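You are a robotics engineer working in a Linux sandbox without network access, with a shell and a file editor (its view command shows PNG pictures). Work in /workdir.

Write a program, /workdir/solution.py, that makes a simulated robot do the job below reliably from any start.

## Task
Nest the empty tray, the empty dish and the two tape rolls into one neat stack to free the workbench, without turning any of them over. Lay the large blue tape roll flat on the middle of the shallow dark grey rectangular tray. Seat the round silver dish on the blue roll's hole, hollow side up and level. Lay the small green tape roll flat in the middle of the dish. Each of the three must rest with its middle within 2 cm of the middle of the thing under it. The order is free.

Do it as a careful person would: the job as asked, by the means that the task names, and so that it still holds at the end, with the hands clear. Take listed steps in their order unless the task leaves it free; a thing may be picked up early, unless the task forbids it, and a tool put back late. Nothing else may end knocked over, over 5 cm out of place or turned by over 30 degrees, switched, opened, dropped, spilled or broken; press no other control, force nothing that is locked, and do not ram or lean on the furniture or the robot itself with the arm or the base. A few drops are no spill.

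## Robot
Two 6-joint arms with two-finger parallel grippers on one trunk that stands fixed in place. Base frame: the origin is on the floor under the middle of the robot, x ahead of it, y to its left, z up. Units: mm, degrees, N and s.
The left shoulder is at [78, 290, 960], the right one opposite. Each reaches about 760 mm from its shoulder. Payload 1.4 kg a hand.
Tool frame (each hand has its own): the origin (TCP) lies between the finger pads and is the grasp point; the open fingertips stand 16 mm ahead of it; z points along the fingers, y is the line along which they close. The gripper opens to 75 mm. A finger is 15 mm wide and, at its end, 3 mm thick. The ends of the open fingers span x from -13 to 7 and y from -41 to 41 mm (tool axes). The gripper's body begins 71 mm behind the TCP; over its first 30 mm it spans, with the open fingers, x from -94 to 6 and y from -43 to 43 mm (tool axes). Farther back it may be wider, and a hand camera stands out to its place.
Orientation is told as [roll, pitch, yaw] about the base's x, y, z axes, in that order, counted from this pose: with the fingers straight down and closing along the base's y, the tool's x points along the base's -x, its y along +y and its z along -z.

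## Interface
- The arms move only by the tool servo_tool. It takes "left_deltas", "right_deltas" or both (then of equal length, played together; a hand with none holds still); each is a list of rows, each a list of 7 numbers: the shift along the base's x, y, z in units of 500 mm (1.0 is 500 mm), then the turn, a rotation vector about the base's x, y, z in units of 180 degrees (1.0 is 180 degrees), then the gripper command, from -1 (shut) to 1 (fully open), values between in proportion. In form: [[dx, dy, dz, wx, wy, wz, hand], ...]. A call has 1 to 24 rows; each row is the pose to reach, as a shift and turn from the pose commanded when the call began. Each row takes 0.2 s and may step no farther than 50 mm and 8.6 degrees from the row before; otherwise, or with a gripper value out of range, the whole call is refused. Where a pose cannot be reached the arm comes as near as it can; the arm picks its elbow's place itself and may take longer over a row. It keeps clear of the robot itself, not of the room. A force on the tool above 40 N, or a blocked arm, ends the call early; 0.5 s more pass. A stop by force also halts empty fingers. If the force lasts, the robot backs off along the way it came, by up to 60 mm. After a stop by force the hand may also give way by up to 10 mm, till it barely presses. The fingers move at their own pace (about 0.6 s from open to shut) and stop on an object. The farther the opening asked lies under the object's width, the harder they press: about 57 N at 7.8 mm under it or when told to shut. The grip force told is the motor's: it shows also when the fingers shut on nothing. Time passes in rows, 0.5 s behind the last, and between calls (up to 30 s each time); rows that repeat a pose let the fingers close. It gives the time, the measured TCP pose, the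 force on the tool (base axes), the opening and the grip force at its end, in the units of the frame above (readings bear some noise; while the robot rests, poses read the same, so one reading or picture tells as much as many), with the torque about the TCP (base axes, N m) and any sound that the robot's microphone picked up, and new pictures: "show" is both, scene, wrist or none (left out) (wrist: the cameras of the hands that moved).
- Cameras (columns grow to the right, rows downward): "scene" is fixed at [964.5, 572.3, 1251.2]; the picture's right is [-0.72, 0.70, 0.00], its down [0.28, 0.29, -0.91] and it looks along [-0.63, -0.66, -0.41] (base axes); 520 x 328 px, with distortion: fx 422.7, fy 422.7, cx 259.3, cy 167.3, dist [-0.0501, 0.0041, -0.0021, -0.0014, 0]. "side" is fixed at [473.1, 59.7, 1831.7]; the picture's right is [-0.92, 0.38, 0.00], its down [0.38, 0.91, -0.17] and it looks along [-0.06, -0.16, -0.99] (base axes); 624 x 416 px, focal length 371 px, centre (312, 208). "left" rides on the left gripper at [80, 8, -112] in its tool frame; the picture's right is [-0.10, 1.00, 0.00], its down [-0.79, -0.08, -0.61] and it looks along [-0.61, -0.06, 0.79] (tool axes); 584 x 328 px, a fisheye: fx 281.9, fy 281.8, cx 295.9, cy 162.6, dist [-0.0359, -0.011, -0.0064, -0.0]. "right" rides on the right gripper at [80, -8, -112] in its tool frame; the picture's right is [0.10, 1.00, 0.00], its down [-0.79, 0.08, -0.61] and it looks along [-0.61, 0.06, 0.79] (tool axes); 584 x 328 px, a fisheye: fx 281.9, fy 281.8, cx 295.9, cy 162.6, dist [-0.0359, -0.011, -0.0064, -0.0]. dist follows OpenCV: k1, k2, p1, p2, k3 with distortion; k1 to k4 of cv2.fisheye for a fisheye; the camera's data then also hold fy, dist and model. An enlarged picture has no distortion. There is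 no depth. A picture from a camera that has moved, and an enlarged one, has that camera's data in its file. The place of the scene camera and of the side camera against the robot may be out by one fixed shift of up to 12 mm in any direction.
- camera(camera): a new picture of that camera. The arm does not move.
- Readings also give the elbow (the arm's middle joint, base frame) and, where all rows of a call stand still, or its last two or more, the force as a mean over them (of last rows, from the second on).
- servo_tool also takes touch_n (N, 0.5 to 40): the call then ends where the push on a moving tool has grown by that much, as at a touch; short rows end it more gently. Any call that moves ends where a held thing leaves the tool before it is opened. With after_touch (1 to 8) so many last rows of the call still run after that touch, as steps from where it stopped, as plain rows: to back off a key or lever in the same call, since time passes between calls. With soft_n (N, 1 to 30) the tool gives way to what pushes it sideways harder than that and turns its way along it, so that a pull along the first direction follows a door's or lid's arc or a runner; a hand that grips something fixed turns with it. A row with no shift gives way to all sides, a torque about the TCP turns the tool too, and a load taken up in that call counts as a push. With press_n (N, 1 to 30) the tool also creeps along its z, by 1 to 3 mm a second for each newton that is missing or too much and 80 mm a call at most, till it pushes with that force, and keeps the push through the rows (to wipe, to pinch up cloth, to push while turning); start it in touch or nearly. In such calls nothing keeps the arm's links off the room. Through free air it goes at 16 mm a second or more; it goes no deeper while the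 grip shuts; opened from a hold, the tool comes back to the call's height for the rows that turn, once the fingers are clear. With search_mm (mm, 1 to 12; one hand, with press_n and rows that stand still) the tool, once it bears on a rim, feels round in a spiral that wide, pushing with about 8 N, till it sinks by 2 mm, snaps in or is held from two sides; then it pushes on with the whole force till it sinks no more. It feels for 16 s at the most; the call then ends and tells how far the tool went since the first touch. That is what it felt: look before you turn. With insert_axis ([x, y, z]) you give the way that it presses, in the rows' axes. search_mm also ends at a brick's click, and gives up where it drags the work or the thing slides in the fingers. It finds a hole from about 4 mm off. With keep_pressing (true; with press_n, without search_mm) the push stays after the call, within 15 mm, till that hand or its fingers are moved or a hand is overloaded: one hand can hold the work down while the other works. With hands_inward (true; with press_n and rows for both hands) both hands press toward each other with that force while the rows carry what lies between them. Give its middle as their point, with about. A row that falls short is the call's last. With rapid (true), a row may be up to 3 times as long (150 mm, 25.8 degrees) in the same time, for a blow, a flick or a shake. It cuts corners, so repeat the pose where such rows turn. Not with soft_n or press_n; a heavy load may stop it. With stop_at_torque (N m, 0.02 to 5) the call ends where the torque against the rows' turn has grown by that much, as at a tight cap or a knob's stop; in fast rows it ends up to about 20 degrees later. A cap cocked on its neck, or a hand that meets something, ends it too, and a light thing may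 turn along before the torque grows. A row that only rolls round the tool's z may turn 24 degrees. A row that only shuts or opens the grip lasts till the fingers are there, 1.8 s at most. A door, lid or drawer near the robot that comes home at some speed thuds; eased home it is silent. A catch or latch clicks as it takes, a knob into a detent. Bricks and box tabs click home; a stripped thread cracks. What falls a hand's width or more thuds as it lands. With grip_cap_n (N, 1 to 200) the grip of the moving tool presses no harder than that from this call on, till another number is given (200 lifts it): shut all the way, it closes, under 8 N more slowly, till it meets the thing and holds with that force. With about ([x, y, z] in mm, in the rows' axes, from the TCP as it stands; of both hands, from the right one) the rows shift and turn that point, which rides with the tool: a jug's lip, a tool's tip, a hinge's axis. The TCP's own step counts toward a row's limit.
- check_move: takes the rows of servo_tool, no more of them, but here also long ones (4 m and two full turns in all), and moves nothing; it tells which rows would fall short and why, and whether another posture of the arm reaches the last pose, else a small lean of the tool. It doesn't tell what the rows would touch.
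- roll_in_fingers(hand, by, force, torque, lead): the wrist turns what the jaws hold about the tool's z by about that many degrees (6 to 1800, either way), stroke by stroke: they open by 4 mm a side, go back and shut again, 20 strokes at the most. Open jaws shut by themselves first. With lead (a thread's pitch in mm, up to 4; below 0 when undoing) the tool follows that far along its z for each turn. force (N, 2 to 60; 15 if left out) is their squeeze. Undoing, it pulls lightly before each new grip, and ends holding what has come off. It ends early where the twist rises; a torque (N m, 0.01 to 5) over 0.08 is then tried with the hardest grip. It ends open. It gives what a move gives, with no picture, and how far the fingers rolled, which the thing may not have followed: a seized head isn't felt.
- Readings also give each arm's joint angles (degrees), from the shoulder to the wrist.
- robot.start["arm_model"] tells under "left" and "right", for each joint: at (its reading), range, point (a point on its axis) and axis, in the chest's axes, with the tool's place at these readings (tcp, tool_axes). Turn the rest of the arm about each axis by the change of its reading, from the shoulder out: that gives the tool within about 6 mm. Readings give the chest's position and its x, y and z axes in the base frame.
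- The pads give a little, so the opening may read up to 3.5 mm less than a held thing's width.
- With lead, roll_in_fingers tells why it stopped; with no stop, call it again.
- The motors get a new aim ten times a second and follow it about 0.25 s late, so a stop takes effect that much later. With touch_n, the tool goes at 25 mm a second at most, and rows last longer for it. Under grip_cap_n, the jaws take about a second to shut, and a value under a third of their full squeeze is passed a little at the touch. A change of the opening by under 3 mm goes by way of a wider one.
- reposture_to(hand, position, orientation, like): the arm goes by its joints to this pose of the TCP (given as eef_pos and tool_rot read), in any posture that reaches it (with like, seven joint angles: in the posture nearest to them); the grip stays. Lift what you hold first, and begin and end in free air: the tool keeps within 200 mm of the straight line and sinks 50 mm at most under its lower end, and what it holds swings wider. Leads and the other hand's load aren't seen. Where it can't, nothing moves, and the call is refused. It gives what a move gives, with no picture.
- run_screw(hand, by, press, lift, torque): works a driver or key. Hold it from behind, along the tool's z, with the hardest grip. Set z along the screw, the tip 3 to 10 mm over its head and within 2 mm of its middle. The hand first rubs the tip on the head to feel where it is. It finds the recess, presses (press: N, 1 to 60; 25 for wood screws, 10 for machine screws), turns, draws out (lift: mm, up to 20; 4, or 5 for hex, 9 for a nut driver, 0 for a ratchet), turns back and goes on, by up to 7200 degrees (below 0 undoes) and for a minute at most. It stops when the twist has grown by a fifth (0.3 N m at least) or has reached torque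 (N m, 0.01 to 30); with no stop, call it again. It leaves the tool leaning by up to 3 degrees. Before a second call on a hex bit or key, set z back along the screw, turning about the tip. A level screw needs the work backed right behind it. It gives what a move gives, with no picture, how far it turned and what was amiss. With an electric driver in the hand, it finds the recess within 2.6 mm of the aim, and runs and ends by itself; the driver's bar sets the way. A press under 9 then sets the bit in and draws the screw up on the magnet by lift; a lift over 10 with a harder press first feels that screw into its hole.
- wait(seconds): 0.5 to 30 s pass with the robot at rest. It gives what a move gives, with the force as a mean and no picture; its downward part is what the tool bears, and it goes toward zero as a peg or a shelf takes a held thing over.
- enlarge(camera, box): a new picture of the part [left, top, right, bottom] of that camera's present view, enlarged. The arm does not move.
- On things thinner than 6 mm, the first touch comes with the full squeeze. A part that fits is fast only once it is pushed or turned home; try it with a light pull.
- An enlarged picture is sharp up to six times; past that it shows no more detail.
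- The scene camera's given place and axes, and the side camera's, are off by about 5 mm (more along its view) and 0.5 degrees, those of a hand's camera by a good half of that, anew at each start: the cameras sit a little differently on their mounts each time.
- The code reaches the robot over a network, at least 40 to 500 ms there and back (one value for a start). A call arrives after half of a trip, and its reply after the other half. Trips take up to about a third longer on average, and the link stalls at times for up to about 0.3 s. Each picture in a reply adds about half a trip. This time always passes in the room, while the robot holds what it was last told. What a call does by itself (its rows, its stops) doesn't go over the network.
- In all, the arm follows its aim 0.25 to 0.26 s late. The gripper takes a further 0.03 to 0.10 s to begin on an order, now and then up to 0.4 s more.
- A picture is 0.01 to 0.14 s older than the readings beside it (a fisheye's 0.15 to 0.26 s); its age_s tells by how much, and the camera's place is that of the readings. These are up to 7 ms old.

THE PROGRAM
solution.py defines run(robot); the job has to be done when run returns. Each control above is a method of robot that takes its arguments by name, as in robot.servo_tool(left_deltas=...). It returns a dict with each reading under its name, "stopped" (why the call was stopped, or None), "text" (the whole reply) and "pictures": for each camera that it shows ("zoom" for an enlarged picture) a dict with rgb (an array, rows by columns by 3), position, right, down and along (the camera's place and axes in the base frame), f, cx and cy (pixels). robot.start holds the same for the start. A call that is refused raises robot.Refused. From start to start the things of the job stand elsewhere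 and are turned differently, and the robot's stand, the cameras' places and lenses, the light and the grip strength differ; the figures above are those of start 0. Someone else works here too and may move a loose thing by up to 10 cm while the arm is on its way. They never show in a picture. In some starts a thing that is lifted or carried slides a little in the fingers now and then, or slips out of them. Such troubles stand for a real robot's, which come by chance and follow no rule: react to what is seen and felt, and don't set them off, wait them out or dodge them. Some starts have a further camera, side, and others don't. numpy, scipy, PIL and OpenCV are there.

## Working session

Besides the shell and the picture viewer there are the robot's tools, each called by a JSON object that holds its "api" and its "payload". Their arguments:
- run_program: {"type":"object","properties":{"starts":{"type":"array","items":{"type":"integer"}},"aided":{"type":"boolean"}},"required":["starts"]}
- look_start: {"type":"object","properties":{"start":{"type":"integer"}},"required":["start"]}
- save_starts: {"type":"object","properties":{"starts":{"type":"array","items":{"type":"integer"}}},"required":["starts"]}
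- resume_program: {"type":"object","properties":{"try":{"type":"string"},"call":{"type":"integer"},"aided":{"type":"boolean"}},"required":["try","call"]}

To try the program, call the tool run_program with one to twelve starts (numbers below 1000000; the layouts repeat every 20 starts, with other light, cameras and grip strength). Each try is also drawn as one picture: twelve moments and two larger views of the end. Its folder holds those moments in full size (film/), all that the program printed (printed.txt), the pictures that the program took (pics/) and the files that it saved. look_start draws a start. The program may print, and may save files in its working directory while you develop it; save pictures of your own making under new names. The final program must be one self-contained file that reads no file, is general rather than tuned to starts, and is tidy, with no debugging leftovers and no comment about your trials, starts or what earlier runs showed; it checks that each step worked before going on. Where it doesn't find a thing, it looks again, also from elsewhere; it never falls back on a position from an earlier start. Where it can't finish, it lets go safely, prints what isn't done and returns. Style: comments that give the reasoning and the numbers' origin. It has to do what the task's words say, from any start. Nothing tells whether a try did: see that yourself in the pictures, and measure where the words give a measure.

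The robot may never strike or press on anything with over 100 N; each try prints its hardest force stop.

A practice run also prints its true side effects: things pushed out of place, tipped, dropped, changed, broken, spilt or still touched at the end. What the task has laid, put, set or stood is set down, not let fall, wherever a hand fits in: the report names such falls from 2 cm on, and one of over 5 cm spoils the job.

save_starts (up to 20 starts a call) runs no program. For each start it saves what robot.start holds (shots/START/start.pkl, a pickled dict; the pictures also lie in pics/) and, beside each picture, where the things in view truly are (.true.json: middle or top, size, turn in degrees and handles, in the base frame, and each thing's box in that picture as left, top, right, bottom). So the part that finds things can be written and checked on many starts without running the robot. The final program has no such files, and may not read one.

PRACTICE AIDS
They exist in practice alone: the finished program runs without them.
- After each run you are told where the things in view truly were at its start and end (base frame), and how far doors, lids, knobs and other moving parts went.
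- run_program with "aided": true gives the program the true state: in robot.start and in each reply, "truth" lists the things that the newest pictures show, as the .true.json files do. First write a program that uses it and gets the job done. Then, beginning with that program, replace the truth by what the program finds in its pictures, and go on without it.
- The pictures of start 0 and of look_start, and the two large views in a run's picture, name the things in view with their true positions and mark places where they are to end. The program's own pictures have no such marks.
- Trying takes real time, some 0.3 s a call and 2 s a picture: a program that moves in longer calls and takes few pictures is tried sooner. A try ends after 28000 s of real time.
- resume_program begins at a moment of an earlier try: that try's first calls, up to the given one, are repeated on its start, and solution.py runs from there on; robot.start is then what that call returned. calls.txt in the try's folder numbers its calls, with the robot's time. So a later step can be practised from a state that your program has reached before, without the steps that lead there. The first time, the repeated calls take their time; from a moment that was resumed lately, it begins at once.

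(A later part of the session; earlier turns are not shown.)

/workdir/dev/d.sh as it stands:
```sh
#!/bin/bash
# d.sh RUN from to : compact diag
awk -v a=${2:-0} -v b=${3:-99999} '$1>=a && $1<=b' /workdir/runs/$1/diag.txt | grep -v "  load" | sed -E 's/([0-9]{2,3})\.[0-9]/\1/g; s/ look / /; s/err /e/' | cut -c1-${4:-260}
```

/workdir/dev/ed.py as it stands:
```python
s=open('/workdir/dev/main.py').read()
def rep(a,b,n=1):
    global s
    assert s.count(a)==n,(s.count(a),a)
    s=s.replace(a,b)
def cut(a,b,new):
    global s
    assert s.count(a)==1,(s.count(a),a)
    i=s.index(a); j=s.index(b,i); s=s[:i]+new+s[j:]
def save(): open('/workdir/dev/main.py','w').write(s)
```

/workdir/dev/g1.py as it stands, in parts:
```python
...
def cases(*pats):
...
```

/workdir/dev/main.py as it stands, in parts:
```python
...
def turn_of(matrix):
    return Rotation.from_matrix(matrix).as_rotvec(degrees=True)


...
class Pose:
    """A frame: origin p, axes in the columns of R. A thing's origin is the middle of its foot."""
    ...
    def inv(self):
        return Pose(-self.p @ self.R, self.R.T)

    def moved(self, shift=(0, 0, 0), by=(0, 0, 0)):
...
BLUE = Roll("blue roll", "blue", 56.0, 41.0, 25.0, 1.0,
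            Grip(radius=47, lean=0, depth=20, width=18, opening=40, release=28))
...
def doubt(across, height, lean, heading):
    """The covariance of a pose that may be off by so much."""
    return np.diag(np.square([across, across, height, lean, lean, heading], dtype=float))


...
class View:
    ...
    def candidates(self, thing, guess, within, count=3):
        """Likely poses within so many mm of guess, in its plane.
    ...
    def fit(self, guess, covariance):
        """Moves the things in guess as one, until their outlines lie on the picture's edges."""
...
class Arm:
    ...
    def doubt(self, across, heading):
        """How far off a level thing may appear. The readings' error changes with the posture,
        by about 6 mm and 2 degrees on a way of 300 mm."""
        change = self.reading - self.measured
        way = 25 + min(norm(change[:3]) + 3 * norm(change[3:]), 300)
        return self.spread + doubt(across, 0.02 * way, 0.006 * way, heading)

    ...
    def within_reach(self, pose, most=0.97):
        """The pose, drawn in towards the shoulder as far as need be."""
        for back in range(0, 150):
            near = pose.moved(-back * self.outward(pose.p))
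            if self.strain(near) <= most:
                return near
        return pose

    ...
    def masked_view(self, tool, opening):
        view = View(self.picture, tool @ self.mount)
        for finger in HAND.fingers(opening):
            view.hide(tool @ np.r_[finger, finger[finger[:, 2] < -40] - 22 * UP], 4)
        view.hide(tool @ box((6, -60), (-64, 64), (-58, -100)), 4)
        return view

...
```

{"api": "run_program", "payload": {"starts": [3,4,12,7], "aided": true}}

```text
start 3: the program crashed; ended at 202 s after 152 calls; force stops 0; side effects: masking tape is still touched; picture: runs/010_start3/film.png
truly, at the start (base frame, mm): masking tape middle [577.0, -329.0, 792.0], turned 86.0 degrees; antistatic tray middle [607.0, -49.0, 788.0], turned -76.0 degrees; screw dish middle [396.0, 90.0, 794.0], turned 170.0 degrees; insulating tape middle [344.0, -101.0, 789.0], turned 139.0 degrees; spare plug latch middle [610.0, -446.0, 792.0], turned to -0.0 degrees (shut 0.0, open 14.0); spare eight-pin plug middle [608.0, -446.0, 785.0], turned -90.0 degrees; six-pin plug middle [610.0, -540.0, 785.0], turned -90.0 degrees
truly, at the end (base frame, mm): masking tape middle [539.0, -9.0, 855.0], turned 134.0 degrees; antistatic tray middle [607.0, -49.0, 788.0], turned -76.0 degrees; screw dish middle [396.0, 90.0, 794.0], turned 170.0 degrees; insulating tape middle [344.0, -101.0, 789.0], turned 139.0 degrees; mains lead middle [711.0, 157.0, 790.0]; kettle-type plug middle [768.0, -88.0, 789.0], turned -166.0 degrees; upright slot cover middle [766.0, -184.0, 971.0], turned -90.0 degrees; upright slot cover middle [787.0, -184.0, 971.0], turned -90.0 degrees; upright cover thumbscrew middle [774.0, -182.0, 1026.0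], turned -90.0 degrees; riveted slot rail middle [788.0, -181.0, 1020.0], turned -90.0 degrees; upright slot cover middle [808.0, -184.0, 971.0], turned -90.0 degrees; slot cover thumbscrew middle [823.0, -194.0, 926.0], turned -90.0 degrees; upright cover thumbscrew middle [795.0, -182.0, 1026.0], turned -90.0 degrees; slot cover thumbscrew middle [823.0, -194.0, 946.0], turned -90.0 degrees; wall plug middle [660.0, 370.0, 835.0], turned -90.0 degrees; slot cover thumbscrew middle [823.0, -194.0, 966.0], turned -90.0 degrees
truly, parts that move: spare plug latch turns from 0 (shut) to 14 (open) degrees: -0 at the start, -0 to -0 on the way, -0 at the end; six-pin plug latch turns from 0 (shut) to 14 (open) degrees: -0 at the start, -0 to -0 on the way, -0 at the end
self.step(self.undone()[0])
    ~~~~~~~~~^^^^^^^^^^^^^^^^^^
  File "/workdir/dev/main.py", line 1190, in step
    self.shift(thing, plan)
    ~~~~~~~~~~^^^^^^^^^^^^^
  File "/workdir/dev/hook.py", line 25, in w
    r=g(s,*a,**k)
  File "/workdir/dev/main.py", line 1159, in shift
    self.place(thing, plan)
    ~~~~~~~~~~^^^^^^^^^^^^^
  File "/workdir/dev/main.py", line 1112, in place
    self.approach(arm, target(0), under)
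    ~~~~~~~~~~~~~^^^^^^^^^^^^^^^^^^^^^^^
  File "/workdir/dev/main.py", line 1092, in approach
    if self.look(arm, under, 130):
       ~~~~~~~~~^^^^^^^^^^^^^^^^^
  File "/workdir/dev/hook.py", line 25, in w
    r=g(s,*a,**k)
  File "/workdir/dev/main.py", line 837, in look
    self.look_at_load(arm, view)
    ~~~~~~~~~~~~~~~~~^^^^^^^^^^^
  File "/workdir/dev/hook.py", line 26, in w
    if after: after(s,r,*a,**k)
              ~~~~~^^^^^^^^^^^^
  File "/workdir/dev/hook.py", line 41, in load
    x=arm.masked_view(arm.tool,arm.width).fit({arm.held:arm.tool@arm.grip},M.doubt(1,1,1,1))
  File "/workdir/dev/main.py", line 424, in fit
    seen, points, normal, strength, offset = map(np.concatenate, zip(
                                                                 ~~~^
        *(self.outline(thing, poses, round(2 * reach) / 2) for thing in poses)))
        ^^^^^^^^^^^^^^^^^^^^^^^^^^^^^^^^^^^^^^^^^^^^^^^^^^^^^^^^^^^^^^^^^^^^^^^
  File "/workdir/dev/main.py", line 425, in <genexpr>
    *(self.outline(thing, poses, round(2 * reach) / 2) for thing in poses)))
      ~~~~~~~~~~~~^^^^^^^^^^^^^^^^^^^^^^^^^^^^^^^^^^^^
  File "/workdir/dev/main.py", line 401, in outline
    rgb, colour = (sum(sample(image, across + s * tangent[:, None]) for s in (-1, 0, 1)) / 3
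    ^^^^^^^^^^^
  File "/workdir/dev/main.py", line 401, in <genexpr>
    rgb, colour = (sum(sample(image, across + s * tangent[:, None]) for s in (-1, 0, 1)) / 3
                   ~~~^^^^^^^^^^^^^^^^^^^^^^^^^^^^^^^^^^^^^^^^^^^^^^^^^^^^^^^^^^^^^^^^^^
  File "/workdir/dev/main.py", line 401, in <genexpr>
    rgb, colour = (sum(sample(image, across + s * tangent[:, None]) for s in (-1, 0, 1)) / 3
                       ~~~~~~^^^^^^^^^^^^^^^^^^^^^^^^^^^^^^^^^^^^^^
  File "/workdir/dev/main.py", line 277, in sample
    return cv2.remap(image, uv[..., 0], uv[..., 1], cv2.INTER_LINEAR)
           ~~~~~~~~~^^^^^^^^^^^^^^^^^^^^^^^^^^^^^^^^^^^^^^^^^^^^^^^^^
cv2.error: OpenCV(4.12.0) /io/opencv/modules/imgproc/src/imgwarp.cpp:1703: error: (-215:Assertion failed) !_map1.empty() in function 'remap'

start 4: the program ran to its end; ended at 165 s after 87 calls; force stops 0; side effects: none; picture: runs/010_start4/film.png
truly, at the start (base frame, mm): masking tape middle [550.0, -282.0, 792.0], turned 43.0 degrees; antistatic tray middle [647.0, -66.0, 788.0], turned 73.0 degrees; screw dish middle [557.0, 368.0, 794.0], turned 154.0 degrees; insulating tape middle [459.0, -69.0, 789.0], turned -134.0 degrees; six-pin plug middle [660.0, -490.0, 785.0], turned -90.0 degrees; spare eight-pin plug middle [658.0, -396.0, 785.0], turned -90.0 degrees
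truly, at the end (base frame, mm): masking tape middle [649.0, -65.0, 798.0], turned 79.0 degrees; antistatic tray middle [647.0, -66.0, 788.0], turned 73.0 degrees; screw dish middle [557.0, 368.0, 794.0], turned 154.0 degrees; insulating tape middle [459.0, -69.0, 789.0], turned -134.0 degrees; spare eight-pin plug middle [658.0, -396.0, 785.0], turned -90.0 degrees
truly, parts that move: power supply switch turns from -12 (shut) to 12 (open) degrees: -12 at the start, -12 to -12 on the way, -12 at the end; spare plug latch turns from 0 (shut) to 14 (open) degrees: -0 at the start, -0 to -0 on the way, -0 at the end; six-pin plug latch turns from 0 (shut) to 14 (open) degrees: -0 at the start, -0 to -0 on the way, -0 at the end
Looking again: the blue roll is not where it was
Looking again: the blue roll is not where it was
Looking again: the blue roll is not where it was
Looking again: the blue roll is not where it was
Looking again: the blue roll is not where it was
Looking again: the blue roll is not where it was
Looking again: the blue roll is not where it was
Looking again: the blue roll is not where it was
Looking again: the blue roll is not where it was
Looking again: the blue roll is not where it was
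Looking again: the blue roll is not where it was
Not done: the blue roll is not seated on the tray.
Not done: the dish is not seated on the blue roll.
Not done: the green roll is not seated on the dish.

start 12: the program crashed; ended at 92 s after 61 calls; force stops 0; side effects: masking tape is still touched; picture: runs/010_start12/film.png
truly, at the start (base frame, mm): masking tape middle [654.0, -200.0, 792.0], turned 77.0 degrees; antistatic tray middle [694.0, 34.0, 788.0], turned -96.0 degrees; screw dish middle [555.0, 204.0, 794.0], turned -19.0 degrees; insulating tape middle [439.0, 44.0, 789.0], turned 105.0 degrees; six-pin plug middle [660.0, -490.0, 785.0], turned -90.0 degrees
truly, at the end (base frame, mm): masking tape middle [638.0, -5.0, 863.0], turned 111.0 degrees; antistatic tray middle [694.0, 34.0, 788.0], turned -96.0 degrees; screw dish middle [555.0, 204.0, 794.0], turned -19.0 degrees; insulating tape middle [439.0, 44.0, 789.0], turned 105.0 degrees; kettle-type plug middle [818.0, -38.0, 789.0], turned -166.0 degrees; mains lead middle [761.0, 207.0, 790.0]; upright slot cover middle [816.0, -134.0, 971.0], turned -90.0 degrees; upright slot cover middle [837.0, -134.0, 971.0], turned -90.0 degrees; upright cover thumbscrew middle [824.0, -132.0, 1026.0], turned -90.0 degrees; upright slot cover middle [858.0, -134.0, 971.0], turned -90.0 degrees; riveted slot rail middle [838.0, -131.0, 1020.0], turned -90.0 degrees; upright cover thumbscrew middle [845.0, -132.0, 1026.0], turned -90.0 degrees; power supply switch middle [895.0, -135.0, 852.0], turned to -12.0 degrees (shut -12.0, open 12.0); upright cover thumbscrew middle [865.0, -132.0, 1026.0], turned -90.0 degrees; slot cover middle [932.0, -146.0, 924.0], turned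 -90.0 degrees; slot cover middle [932.0, -146.0, 944.0], turned -90.0 degrees
truly, parts that move: power supply switch turns from -12 (shut) to 12 (open) degrees: -12 at the start, -12 to -12 on the way, -12 at the end; six-pin plug latch turns from 0 (shut) to 14 (open) degrees: -0 at the start, -0 to -0 on the way, -0 at the end; spare plug latch turns from 0 (shut) to 14 (open) degrees: -0 at the start, -0 to -0 on the way, -0 at the end
ne 203, in _run_module_as_main
  File "<frozen runpy>", line 88, in _run_code
  File "/workdir/dev/hook.py", line 55, in run
    try: M.run(R)
         ~~~~~^^^
  File "/workdir/dev/main.py", line 1236, in run
    Job(robot).run()
    ~~~~~~~~~~~~~~^^
  File "/workdir/dev/main.py", line 1221, in run
    self.step(self.undone()[0])
    ~~~~~~~~~^^^^^^^^^^^^^^^^^^
  File "/workdir/dev/main.py", line 1190, in step
    self.shift(thing, plan)
    ~~~~~~~~~~^^^^^^^^^^^^^
  File "/workdir/dev/hook.py", line 25, in w
    r=g(s,*a,**k)
  File "/workdir/dev/main.py", line 1159, in shift
    self.place(thing, plan)
    ~~~~~~~~~~^^^^^^^^^^^^^
  File "/workdir/dev/main.py", line 1112, in place
    self.approach(arm, target(0), under)
    ~~~~~~~~~~~~~^^^^^^^^^^^^^^^^^^^^^^^
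  File "/workdir/dev/main.py", line 1092, in approach
    if self.look(arm, under, 130):
       ~~~~~~~~~^^^^^^^^^^^^^^^^^
  File "/workdir/dev/hook.py", line 25, in w
    r=g(s,*a,**k)
  File "/workdir/dev/main.py", line 842, in look
    fit = self.locate(view, level, within, arm.doubt(within / 6, within / 12))
  File "/workdir/dev/hook.py", line 25, in w
    r=g(s,*a,**k)
  File "/workdir/dev/main.py", line 798, in locate
    fit = best_of([fit, view.find(guess, within, covariance + doubt(10, 0, 0, 5))])
                        ~~~~~~~~~^^^^^^^^^^^^^^^^^^^^^^^^^^^^^^^^^^^^^^^^^^^^^^^^
  File "/workdir/dev/main.py", line 451, in find
    if fit := self.fit(carried(guess, thing, pose), covariance):
              ~~~~~~~~^^^^^^^^^^^^^^^^^^^^^^^^^^^^^^^^^^^^^^^^^
  File "/workdir/dev/main.py", line 434, in fit
    back, change = guess[first] - pose, np.zeros(6)
                   ~~~~~~~~~~~~~^~~~~~
  File "/workdir/dev/main.py", line 67, in __sub__
    return np.r_[self.p - other.p, turn_of(self.R @ other.R.T)]
                                   ~~~~~~~^^^^^^^^^^^^^^^^^^^^
  File "/workdir/dev/main.py", line 29, in turn_of
    return Rotation.from_matrix(matrix).as_rotvec(degrees=True)
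           ~~~~~~~~~~~~~~~~~~~~^^^^^^^^
  File "scipy/spatial/transform/_rotation.pyx", line 1143, in scipy.spatial.transform._rotation.Rotation.from_matrix
ValueError: Non-positive determinant (left-handed or null coordinate frame) in rotation matrix 0: [[ 1.23346861e+20  3.91519506e+18 -1.03049390e+16]
 [ 3.91519506e+18  1.24273550e+17 -3.27092606e+14]
 [-1.03049390e+16 -3.27092606e+14  8.60919907e+11]].

start 7: the program crashed; ended at 105 s after 68 calls; force stops 0; side effects: masking tape is still touched; picture: runs/010_start7/film.png
truly, at the start (base frame, mm): masking tape middle [594.0, -155.0, 792.0], turned -165.0 degrees; antistatic tray middle [578.0, 13.0, 788.0], turned -77.0 degrees; screw dish middle [462.0, 192.0, 794.0], turned -75.0 degrees; insulating tape middle [397.0, -38.0, 789.0], turned -160.0 degrees; six-pin plug latch middle [612.0, -490.0, 792.0], turned to -0.0 degrees (shut 0.0, open 14.0); six-pin plug middle [610.0, -490.0, 785.0], turned -90.0 degrees; two-pin plug middle [611.0, -506.0, 785.0], turned -90.0 degrees; spare plug latch middle [610.0, -396.0, 792.0], turned to -0.0 degrees (shut 0.0, open 14.0); spare eight-pin plug middle [608.0, -396.0, 785.0], turned -90.0 degrees; usb stick middle [605.0, -615.0, 784.0], turned -160.0 degrees; spare plug lead middle [641.0, -440.0, 784.0]; spare plug lead middle [644.0, -438.0, 783.0]; spare plug lead middle [646.0, -437.0, 782.0]; spare plug lead middle [648.0, -435.0, 782.0]; mains lead middle [711.0, 207.0, 790.0]
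truly, at the end (base frame, mm): masking tape middle [503.0, 47.0, 855.0], turned -107.0 degrees; antistatic tray middle [578.0, 13.0, 788.0], turned -77.0 degrees; screw dish middle [462.0, 192.0, 794.0], turned -75.0 degrees; insulating tape middle [397.0, -38.0, 789.0], turned -160.0 degrees; mains lead middle [711.0, 207.0, 790.0]; kettle-type plug middle [768.0, -38.0, 789.0], turned -166.0 degrees; upright slot cover middle [766.0, -134.0, 971.0], turned -90.0 degrees; upright slot cover middle [787.0, -134.0, 971.0], turned -90.0 degrees; upright cover thumbscrew middle [774.0, -132.0, 1026.0], turned -90.0 degrees; wall plug middle [660.0, 420.0, 835.0], turned -90.0 degrees; riveted slot rail middle [788.0, -131.0, 1020.0], turned -90.0 degrees; upright slot cover middle [808.0, -134.0, 971.0], turned -90.0 degrees; slot cover thumbscrew middle [823.0, -144.0, 926.0], turned -90.0 degrees; slot cover thumbscrew middle [823.0, -144.0, 946.0], turned -90.0 degrees; slot cover thumbscrew middle [823.0, -144.0, 966.0], turned -90.0 degrees; slot cover thumbscrew middle [823.0, -144.0, 986.0], turned -90.0 degrees
truly, parts that move: six-pin plug latch turns from 0 (shut) to 14 (open) degrees: -0 at the start, -0 to -0 on the way, -0 at the end; spare plug latch turns from 0 (shut) to 14 (open) degrees: -0 at the start, -0 to -0 on the way, -0 at the end
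self.step(self.undone()[0])
    ~~~~~~~~~^^^^^^^^^^^^^^^^^^
  File "/workdir/dev/main.py", line 1190, in step
    self.shift(thing, plan)
    ~~~~~~~~~~^^^^^^^^^^^^^
  File "/workdir/dev/hook.py", line 25, in w
    r=g(s,*a,**k)
  File "/workdir/dev/main.py", line 1159, in shift
    self.place(thing, plan)
    ~~~~~~~~~~^^^^^^^^^^^^^
  File "/workdir/dev/main.py", line 1112, in place
    self.approach(arm, target(0), under)
    ~~~~~~~~~~~~~^^^^^^^^^^^^^^^^^^^^^^^
  File "/workdir/dev/main.py", line 1092, in approach
    if self.look(arm, under, 130):
       ~~~~~~~~~^^^^^^^^^^^^^^^^^
  File "/workdir/dev/hook.py", line 25, in w
    r=g(s,*a,**k)
  File "/workdir/dev/main.py", line 837, in look
    self.look_at_load(arm, view)
    ~~~~~~~~~~~~~~~~~^^^^^^^^^^^
  File "/workdir/dev/hook.py", line 26, in w
    if after: after(s,r,*a,**k)
              ~~~~~^^^^^^^^^^^^
  File "/workdir/dev/hook.py", line 41, in load
    x=arm.masked_view(arm.tool,arm.width).fit({arm.held:arm.tool@arm.grip},M.doubt(1,1,1,1))
  File "/workdir/dev/main.py", line 424, in fit
    seen, points, normal, strength, offset = map(np.concatenate, zip(
                                                                 ~~~^
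        *(self.outline(thing, poses, round(2 * reach) / 2) for thing in poses)))
        ^^^^^^^^^^^^^^^^^^^^^^^^^^^^^^^^^^^^^^^^^^^^^^^^^^^^^^^^^^^^^^^^^^^^^^^
  File "/workdir/dev/main.py", line 425, in <genexpr>
    *(self.outline(thing, poses, round(2 * reach) / 2) for thing in poses)))
      ~~~~~~~~~~~~^^^^^^^^^^^^^^^^^^^^^^^^^^^^^^^^^^^^
  File "/workdir/dev/main.py", line 401, in outline
    rgb, colour = (sum(sample(image, across + s * tangent[:, None]) for s in (-1, 0, 1)) / 3
    ^^^^^^^^^^^
  File "/workdir/dev/main.py", line 401, in <genexpr>
    rgb, colour = (sum(sample(image, across + s * tangent[:, None]) for s in (-1, 0, 1)) / 3
                   ~~~^^^^^^^^^^^^^^^^^^^^^^^^^^^^^^^^^^^^^^^^^^^^^^^^^^^^^^^^^^^^^^^^^^
  File "/workdir/dev/main.py", line 401, in <genexpr>
    rgb, colour = (sum(sample(image, across + s * tangent[:, None]) for s in (-1, 0, 1)) / 3
                       ~~~~~~^^^^^^^^^^^^^^^^^^^^^^^^^^^^^^^^^^^^^^
  File "/workdir/dev/main.py", line 277, in sample
    return cv2.remap(image, uv[..., 0], uv[..., 1], cv2.INTER_LINEAR)
           ~~~~~~~~~^^^^^^^^^^^^^^^^^^^^^^^^^^^^^^^^^^^^^^^^^^^^^^^^^
cv2.error: OpenCV(4.12.0) /io/opencv/modules/imgproc/src/imgwarp.cpp:1703: error: (-215:Assertion failed) !_map1.empty() in function 'remap'
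```

```bash
cd /workdir/dev; python3 - <<'EOF'
from ed import *
rep('''        return Pose(-self.p @ self.R, self.R.T)
''','''        R = np.linalg.inv(self.R)  # the transpose would multiply rounding errors from fit to fit
        return Pose(-R @ self.p, R)
''')
save()
EOF
./d.sh 010_start4 0 48 230; echo; ./d.sh 010_start12 0 70 230; echo;  ./d.sh 010_start7 0 30 230; head -30 ../runs/010_start4/moves.txt
```

```text
0 scan tr [658 -64 778] T[647 -66] z780 t0
0 scan bl [561 -281 780] T[550 -282] z780 t0
0 scan di [567 370 780] T[557 368] z780 t0
0 scan gr [469 -67 779] T[459 -69] z780 t0
0 SHIFT blue roll right cost 1.8 lean [0.0 -46 0.0] at [-5.7 47 19] head 0 None
3  r F  e[12 4.0 -3.2 -0.0] b:98/100/1.2 b:98/100/0.0 | bl [553 -288 780] t0.0 T[550 -282] z780 t0 
7  r C  e[11 3.6 -3.6 0.0] b:96/94/0.6 b:96/94/0.1 | bl [551 -287 780] t0.0 T[550 -282] z780 t0 
10  r C  e[11 3.6 -3.5 0.0] b:97/90/0.3 b:97/90/0.1 | bl [551 -287 780] t0.0 T[550 -282] z780 t0 
15  r C  e[11 3.5 -3.6 0.0] b:82/92/0.4 b:82/92/0.2 | bl [551 -288 780] t0.0 T[550 -282] z780 t0 
20  r F  e[12 3.8 -2.2 -1.1] t:91/49/0.8 t:93/49/0.1 | tr [653 -68 780] t0.0 T[647 -66] z780 t0 | H bl [641 -73 828] t1.7 T[636 -69] z826 t1
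24  r C  e[12 3.2 -1.8 -1.5] t:90/54/0.7 | tr [654 -70 780] t0.0 T[647 -66] z780 t0 | H bl [652 -69 801] t0.7 T[646 -65] z801 t0
30  let go [0.3 -46 39] strain 0.69 trim [0.1 -0.8 -8.5] F [-1.5, 0.2, 1.1]
35  r F NO e[12 3.2 -1.8 -1.5] t:- | bl [655 -69 787] t0.4 T[649 -65] z786 t0 
35 SETBACK the blue roll is not where it was
37 survey [655 -69 787] {'tr': '[654 -70 780]t0T[647 -66] z780 t0', 'di': '[567 370 780]t0T[557 368] z780 t0', 'gr': '[469 -67 780]t0T[459 -69] z780 t0', 'bl': '[650 -72 793]t0T[649 -65] z786 t0'}
37 SHIFT blue roll right cost 2.3 lean [0.0 -50 0.0] at [-6.0 47 19] head 40 None
39  r F NO e[12 3.2 -1.8 -1.5] t:- | bl [650 -72 793] t0.3 T[649 -65] z786 t0 
39 SETBACK the blue roll is not where it was
42 survey [650 -72 793] {'tr': '[654 -70 780]t0T[647 -66] z780 t0', 'di': '[567 370 780]t0T[557 368] z780 t0', 'gr': '[469 -67 780]t0T[459 -69] z780 t0', 'bl': '[650 -74 793]t1T[649 -65] z786 t0'}
42 SHIFT blue roll right cost 2.3 lean [0.0 -50 0.0] at [-6.0 47 19] head 40 None
44  r F NO e[12 3.2 -1.8 -1.5] t:- | bl [650 -74 793] t0.5 T[649 -65] z786 t0 
44 SETBACK the blue roll is not where it was
47 survey [650 -74 793] {'tr': '[654 -70 780]t0T[647 -66] z780 t0', 'di': '[567 370 780]t0T[557 368] z780 t0', 'gr': '[469 -67 780]t0T[459 -69] z780 t0', 'bl': '[650 -74 793]t1T[649 -65] z786 t0'}
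47 SHIFT blue roll right cost 2.4 lean [0.0 -50 0.0] at [-6.0 47 19] head 40 None

0 scan tr [692 23 777] T[694 34] z780 t0
0 scan bl [652 -210 780] T[654 -200] z780 t0
0 scan di [554 194 780] T[555 204] z780 t0
0 scan gr [438 34 780] T[439 44] z780 t0
0 SHIFT blue roll right cost 11 lean [0.0 -50 0.0] at [-6.0 47 19] head 0 None
3  r F  e[-4.5 -0.5 2.2 0.0] b:100/51/0.5 b:98/51/0.0 | bl [616 -283 780] t0.0 T[619 -288] z780 t0 
3 SETBACK the blue roll lies elsewhere than planned
4 SHIFT blue roll right cost 9.7 lean [0.0 -50 0.0] at [-6.0 47 19] head 0 None
6  r F  e[-6.4 -0.8 2.4 -0.0] b:93/100/0.7 b:95/100/0.1 | bl [618 -288 780] t0.0 T[619 -288] z780 t0 
10  r C  e[-6.0 -0.5 2.2 -0.0] b:94/95/0.6 b:93/95/0.1 | bl [619 -288 780] t0.0 T[619 -288] z780 t0 
15  r C  e[-6.2 -0.7 2.0 -0.0] b:84/96/0.6 b:85/96/0.4 | bl [619 -287 780] t0.0 T[619 -288] z780 t0 
20  r F  e[-3.1 -2.2 0.9 0.9] t:80/71/1.1 t:81/71/0.1 | tr [696 41 780] t0.0 T[694 34] z780 t0 | H bl [700 -65 832] t5.1 T[699 -73] z822 t5
23 SETBACK the blue roll is not seen in the fingers
34  let go [1.0 -51 -0.5] strain 0.00 trim [1.7 -0.2 1.9] F [-2.7, -0.2, -0.7]
38  r F  e[-3.1 -2.2 0.9 0.9] b:95/97/1.3 | bl [621 -293 778] t3.5 T[617 -286] z780 t0 
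38 SHIFT blue roll right cost 12 lean [0.0 -50 0.0] at [-6.0 47 19] head 0 None
41  r F  e[-5.6 -0.8 2.3 0.9] b:96/96/1.3 b:97/96/0.0 | bl [617 -283 780] t0.0 T[617 -286] z780 t0 
45  r C  e[-5.8 -0.6 2.3 0.9] b:94/93/0.4 b:93/93/0.0 | bl [618 -283 780] t0.0 T[617 -286] z780 t0 
47  r C  e[-6.6 -0.5 2.2 0.9] b:96/95/1.3 b:96/95/0.1 | bl [618 -283 780] t0.0 T[617 -286] z780 t0 
52  r C  e[-6.3 -0.7 2.1 0.9] b:83/96/0.7 b:80/96/0.4 | bl [618 -283 780] t0.0 T[617 -286] z780 t0 
57  r F NO e[-6.6 -1.0 1.2 1.6] t:98/71/0.5 t:- | tr [695 42 780] t0.0 T[694 34] z780 t0 | H bl [704 -45 831] t5.5 T[702 -54] z825 t6
59  r F NO e[-6.6 -1.0 1.2 1.6] t:- | tr [695 42 780] t0.0 T[694 34] z780 t0 | H bl [649 -70 858] t4.7 T[645 -74] z852 t5
61 cpu 16

0 scan tr [561 22 776] T[578 13] z780 t0
0 scan bl [577 -146 780] T[594 -155] z780 t0
0 scan di [445 203 780] T[462 192] z780 t0
0 scan gr [380 -27 780] T[397 -38] z780 t0
0 SHIFT blue roll right cost 1.0 lean [0.0 -34 0.0] at [-5.4 47 21] head 0 None
3  r F NO e[0.0 0.0 0.0 0.0] b:- | bl [577 -146 780] t0.0 T[594 -155] z780 t0 
3 SETBACK the blue roll is not where it was
6 survey [577 -146 780] {'tr': '[561 22 780]t0T[578 13] z780 t0', 'di': '[445 203 780]t0T[462 192] z780 t0', 'gr': '[380 -27 780]t0T[397 -38] z780 t0', 'bl': '[588 -162 780]t0T[594 -155] z780 t0'}
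6 SHIFT blue roll right cost 1.0 lean [0.0 -34 0.0] at [-5.4 47 21] head 8 None
8  r F  e[3.7 -0.6 -2.0 0.0] b:99/100/0.7 b:98/100/0.0 | bl [591 -158 780] t0.0 T[594 -155] z780 t0 
12  r C  e[3.5 -0.7 -2.1 0.0] b:94/90/0.3 b:94/90/0.0 | bl [592 -158 780] t0.0 T[594 -155] z780 t0 
15  r C  e[3.0 -0.8 -2.1 0.0] b:95/88/0.8 b:95/88/0.1 | bl [592 -158 780] t0.0 T[594 -155] z780 t0 
19  r C  e[3.3 -0.8 -2.2 0.0] b:98/84/0.3 b:98/84/0.0 | bl [592 -158 780] t0.0 T[594 -155] z780 t0 
24  r F  e[5.7 -0.8 -1.5 0.2] t:74/39/0.6 t:89/37/0.6 | tr [577 9.1 780] t0.0 T[578 13] z780 t0 | H bl [533 26 830] t3.7 T[534 29] z820 t5
28  r C NO e[2.6 -0.4 -2.3 -0.1] t:98/51/1.4 t:- | tr [577 8.8 780] t0.0 T[578 13] z780 t0 | H bl [574 7.5 800] t0.4 T[576 12] z797 t1
30  r F NO e[2.6 -0.4 -2.3 -0.1] t:- | tr [577 8.8 780] t0.0 T[578 13] z780 t0 | H bl [548 13 824] t0.2 T[551 18] z820 t1
1 l fly by [-53.9 294.6 -20.5] miss [-1.4 1.0 0.0 0.5 0.1 -0.2] st 0.50 
2 r fly by [288.2 292.1 -139.5] miss [-0.8 0.3 0.1 -0.2 0.3 0.2] st 0.00 
4 r pick by [4.0 -63.0 10.0] miss [-0.1 -0.5 -1.8 0.3 0.2 -0.3] st 0.00 
5 r ease by [0.1 0.5 -12.0] miss [1.8 -0.0 2.0 -0.0 -0.4 0.0] st 0.00 
6 r ease by [-1.8 0.0 -8.2] miss [-2.3 0.4 -2.9 -0.1 0.3 0.1] st 0.00 
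8 r settle by [0.7 0.9 4.1] miss [-0.9 -0.5 -3.2 -0.1 0.6 0.3] st 0.00 
9 r settle by [0.9 0.5 3.2] miss [1.6 0.4 0.9 -0.0 -0.3 0.1] st 0.00 
11 r ease by [-1.2 -0.8 -8.0] miss [-1.6 -0.1 0.4 0.0 0.2 -0.2] st 0.00 
12 r ease by [1.6 0.1 -8.0] miss [0.1 0.6 -0.3 0.0 0.0 -0.0] st 0.00 
13 r ease by [-0.1 -0.6 -8.0] miss [0.1 -0.0 -0.2 0.0 0.1 -0.2] st 0.00 
14 r ease by [-0.1 0.0 -4.8] miss [-1.0 -0.9 -0.4 -0.1 0.1 0.0] st 0.00 
17 r pick by [0.0 0.0 24.0] miss [-0.2 0.6 -2.0 0.1 0.2 0.1] st 0.00 
19 r fly by [63.6 202.1 23.6] miss [0.5 0.7 3.1 0.3 -0.2 -0.0] st 0.86 
21 r place by [10.6 3.9 -13.7] miss [-3.2 -0.7 -3.3 -0.4 0.6 0.1] st 0.83 
22 r ease by [3.2 0.7 -6.0] miss [0.9 0.9 3.5 0.2 -0.5 0.0] st 0.80 
23 r ease by [-0.9 -0.9 -6.0] miss [-1.2 -0.0 -2.2 0.0 0.2 0.1] st 0.80 
25 r ease by [1.6 -1.3 -4.0] miss [-1.6 0.2 -3.1 -0.4 0.5 -0.3] st 0.71 
26 r ease by [1.6 -0.2 -4.0] miss [-1.5 0.6 -0.6 -0.1 0.2 0.3] st 0.69 
27 r ease by [1.5 -0.6 -4.0] miss [0.9 -0.5 1.5 0.1 -0.4 0.0] st 0.69 
28 r ease by [-0.9 0.5 -2.1] miss [1.1 0.0 2.6 0.1 -0.4 0.0] st 0.71 
29 r ease by [-1.1 -0.0 -2.6] miss [1.0 0.3 2.1 0.0 -0.2 0.1] st 0.72 
30 r ease by [-1.0 -0.3 -2.1] miss [1.3 0.6 2.2 0.2 -0.4 -0.2] st 0.70 
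32 r let_go by [0.2 -0.2 36.0] miss [1.6 0.7 -0.8 0.0 -0.1 0.0] st 0.77 
33 r fly by [-113.1 -90.0 64.7] miss [2.8 1.5 10.2 0.5 -1.3 0.2] st 1.02 
34 r settle by [-2.8 -1.5 -10.2] miss [-0.7 -0.1 -3.4 -0.0 0.3 -0.0] st 1.01 
36 r fly by [-29.8 -11.4 68.6] miss [-0.8 -0.6 -4.0 -0.3 0.6 -0.1] st 1.10 
38 r fly by [61.3 107.8 -131.1] miss [0.1 -1.2 -1.2 -0.1 0.4 -0.2] st 0.00 
40 r recover by [-0.1 0.1 30.0] miss [0.8 1.0 0.4 0.2 -0.4 0.1] st 0.00 
41 r fly by [-61.0 -107.2 106.0] miss [1.5 0.1 0.5 -0.1 -0.0 0.1] st 1.12 
43 r fly by [59.8 105.6 -135.7] miss [0.0 -1.4 0.7 0.1 0.1 -0.1] st 0.00 
```

```bash
cd /workdir/dev; python3 - <<'EOF'
from ed import *
rep('''for back in range(0, 150):''','''for back in range(300):''')
save()
EOF
python3 g3.py 010_start7:3 010_start12:20; python3 - <<'EOF'
import cv2,numpy as np
a=cv2.imread('a.png'); b=[cv2.resize(cv2.imread(f),(900,505)) for f in('../runs/010_start7/o003.png','../runs/010_start12/o023.png')]
cv2.imwrite('a.png',np.vstack([a,np.hstack(b)]))
EOF
```

```text
(no output)
```

View /workdir/dev/a.png

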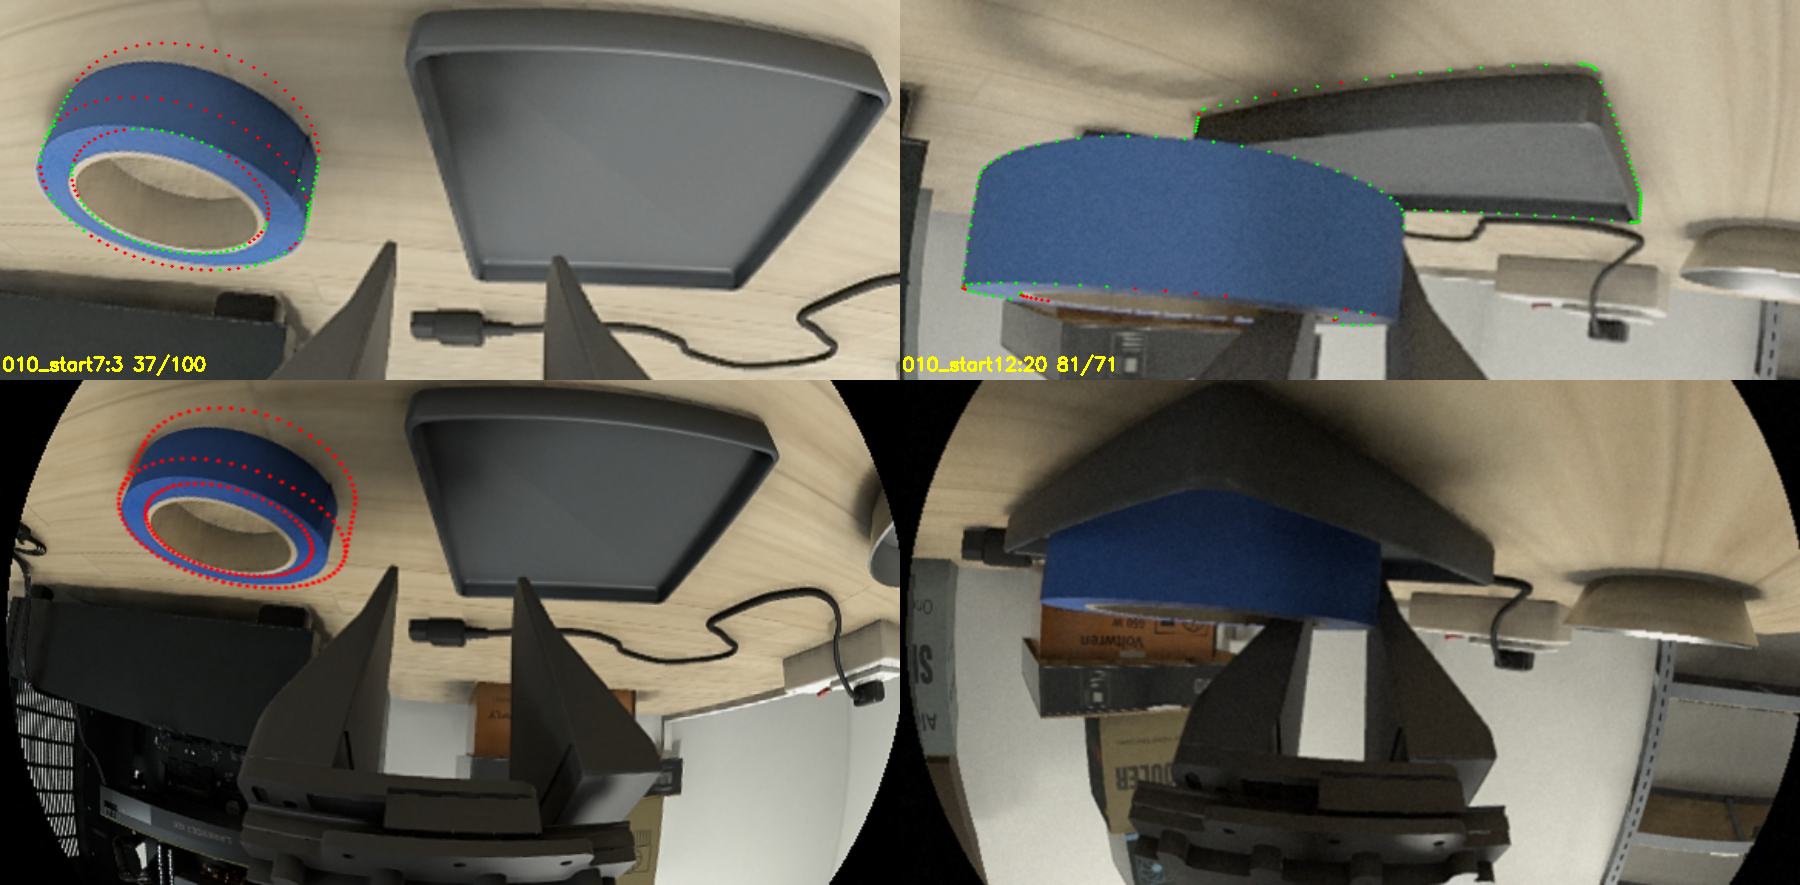

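```bash
cd /workdir/dev; cat > g6.py <<'EOF'
from g1 import *
for name,s,j,a,tr in cases('010_start7'):
    if s['call']!=3: continue
    v=a.masked_view(a.tool,a.width); v.cover=j.where
    print(a.mount.p, turn_of(a.mount.R))
    for c in v.candidates(BLUE,j.where[BLUE],130):
        f=v.fit({BLUE:c},a.doubt(20,10)); print(c.p,f.poses[BLUE].p,f.poses[BLUE].tilt,f.support)
    cv2.imwrite('a.png',np.vstack([v.picture['rgb'][:,:,::-1],np.dstack([v.colours['blue']*255]*3).astype(np.uint8)]))
    r,g,b=np.log(v.rgb).transpose(2,0,1)
    for u in ((150,45),(150,65),(190,125),(350,80),(250,30)): print(u,(b-r)[u[1],u[0]],(b-g)[u[1],u[0]])
EOF
python3 g6.py
```

```text
[  76.93   -8.41 -109.8 ] [-30.54 -27.76  81.14]
[ 574.4  -149.85  780.  ] [ 591.85 -159.18  771.34] 4.912081477925034 0.37037037037037035
(150, 45) 1.2089281 0.694628
(150, 65) 1.292934 0.7294447
(190, 125) 1.4464968 0.7839241
(350, 80) 0.3393026 0.20518512
(250, 30) 0.008420944 -0.00794065
```

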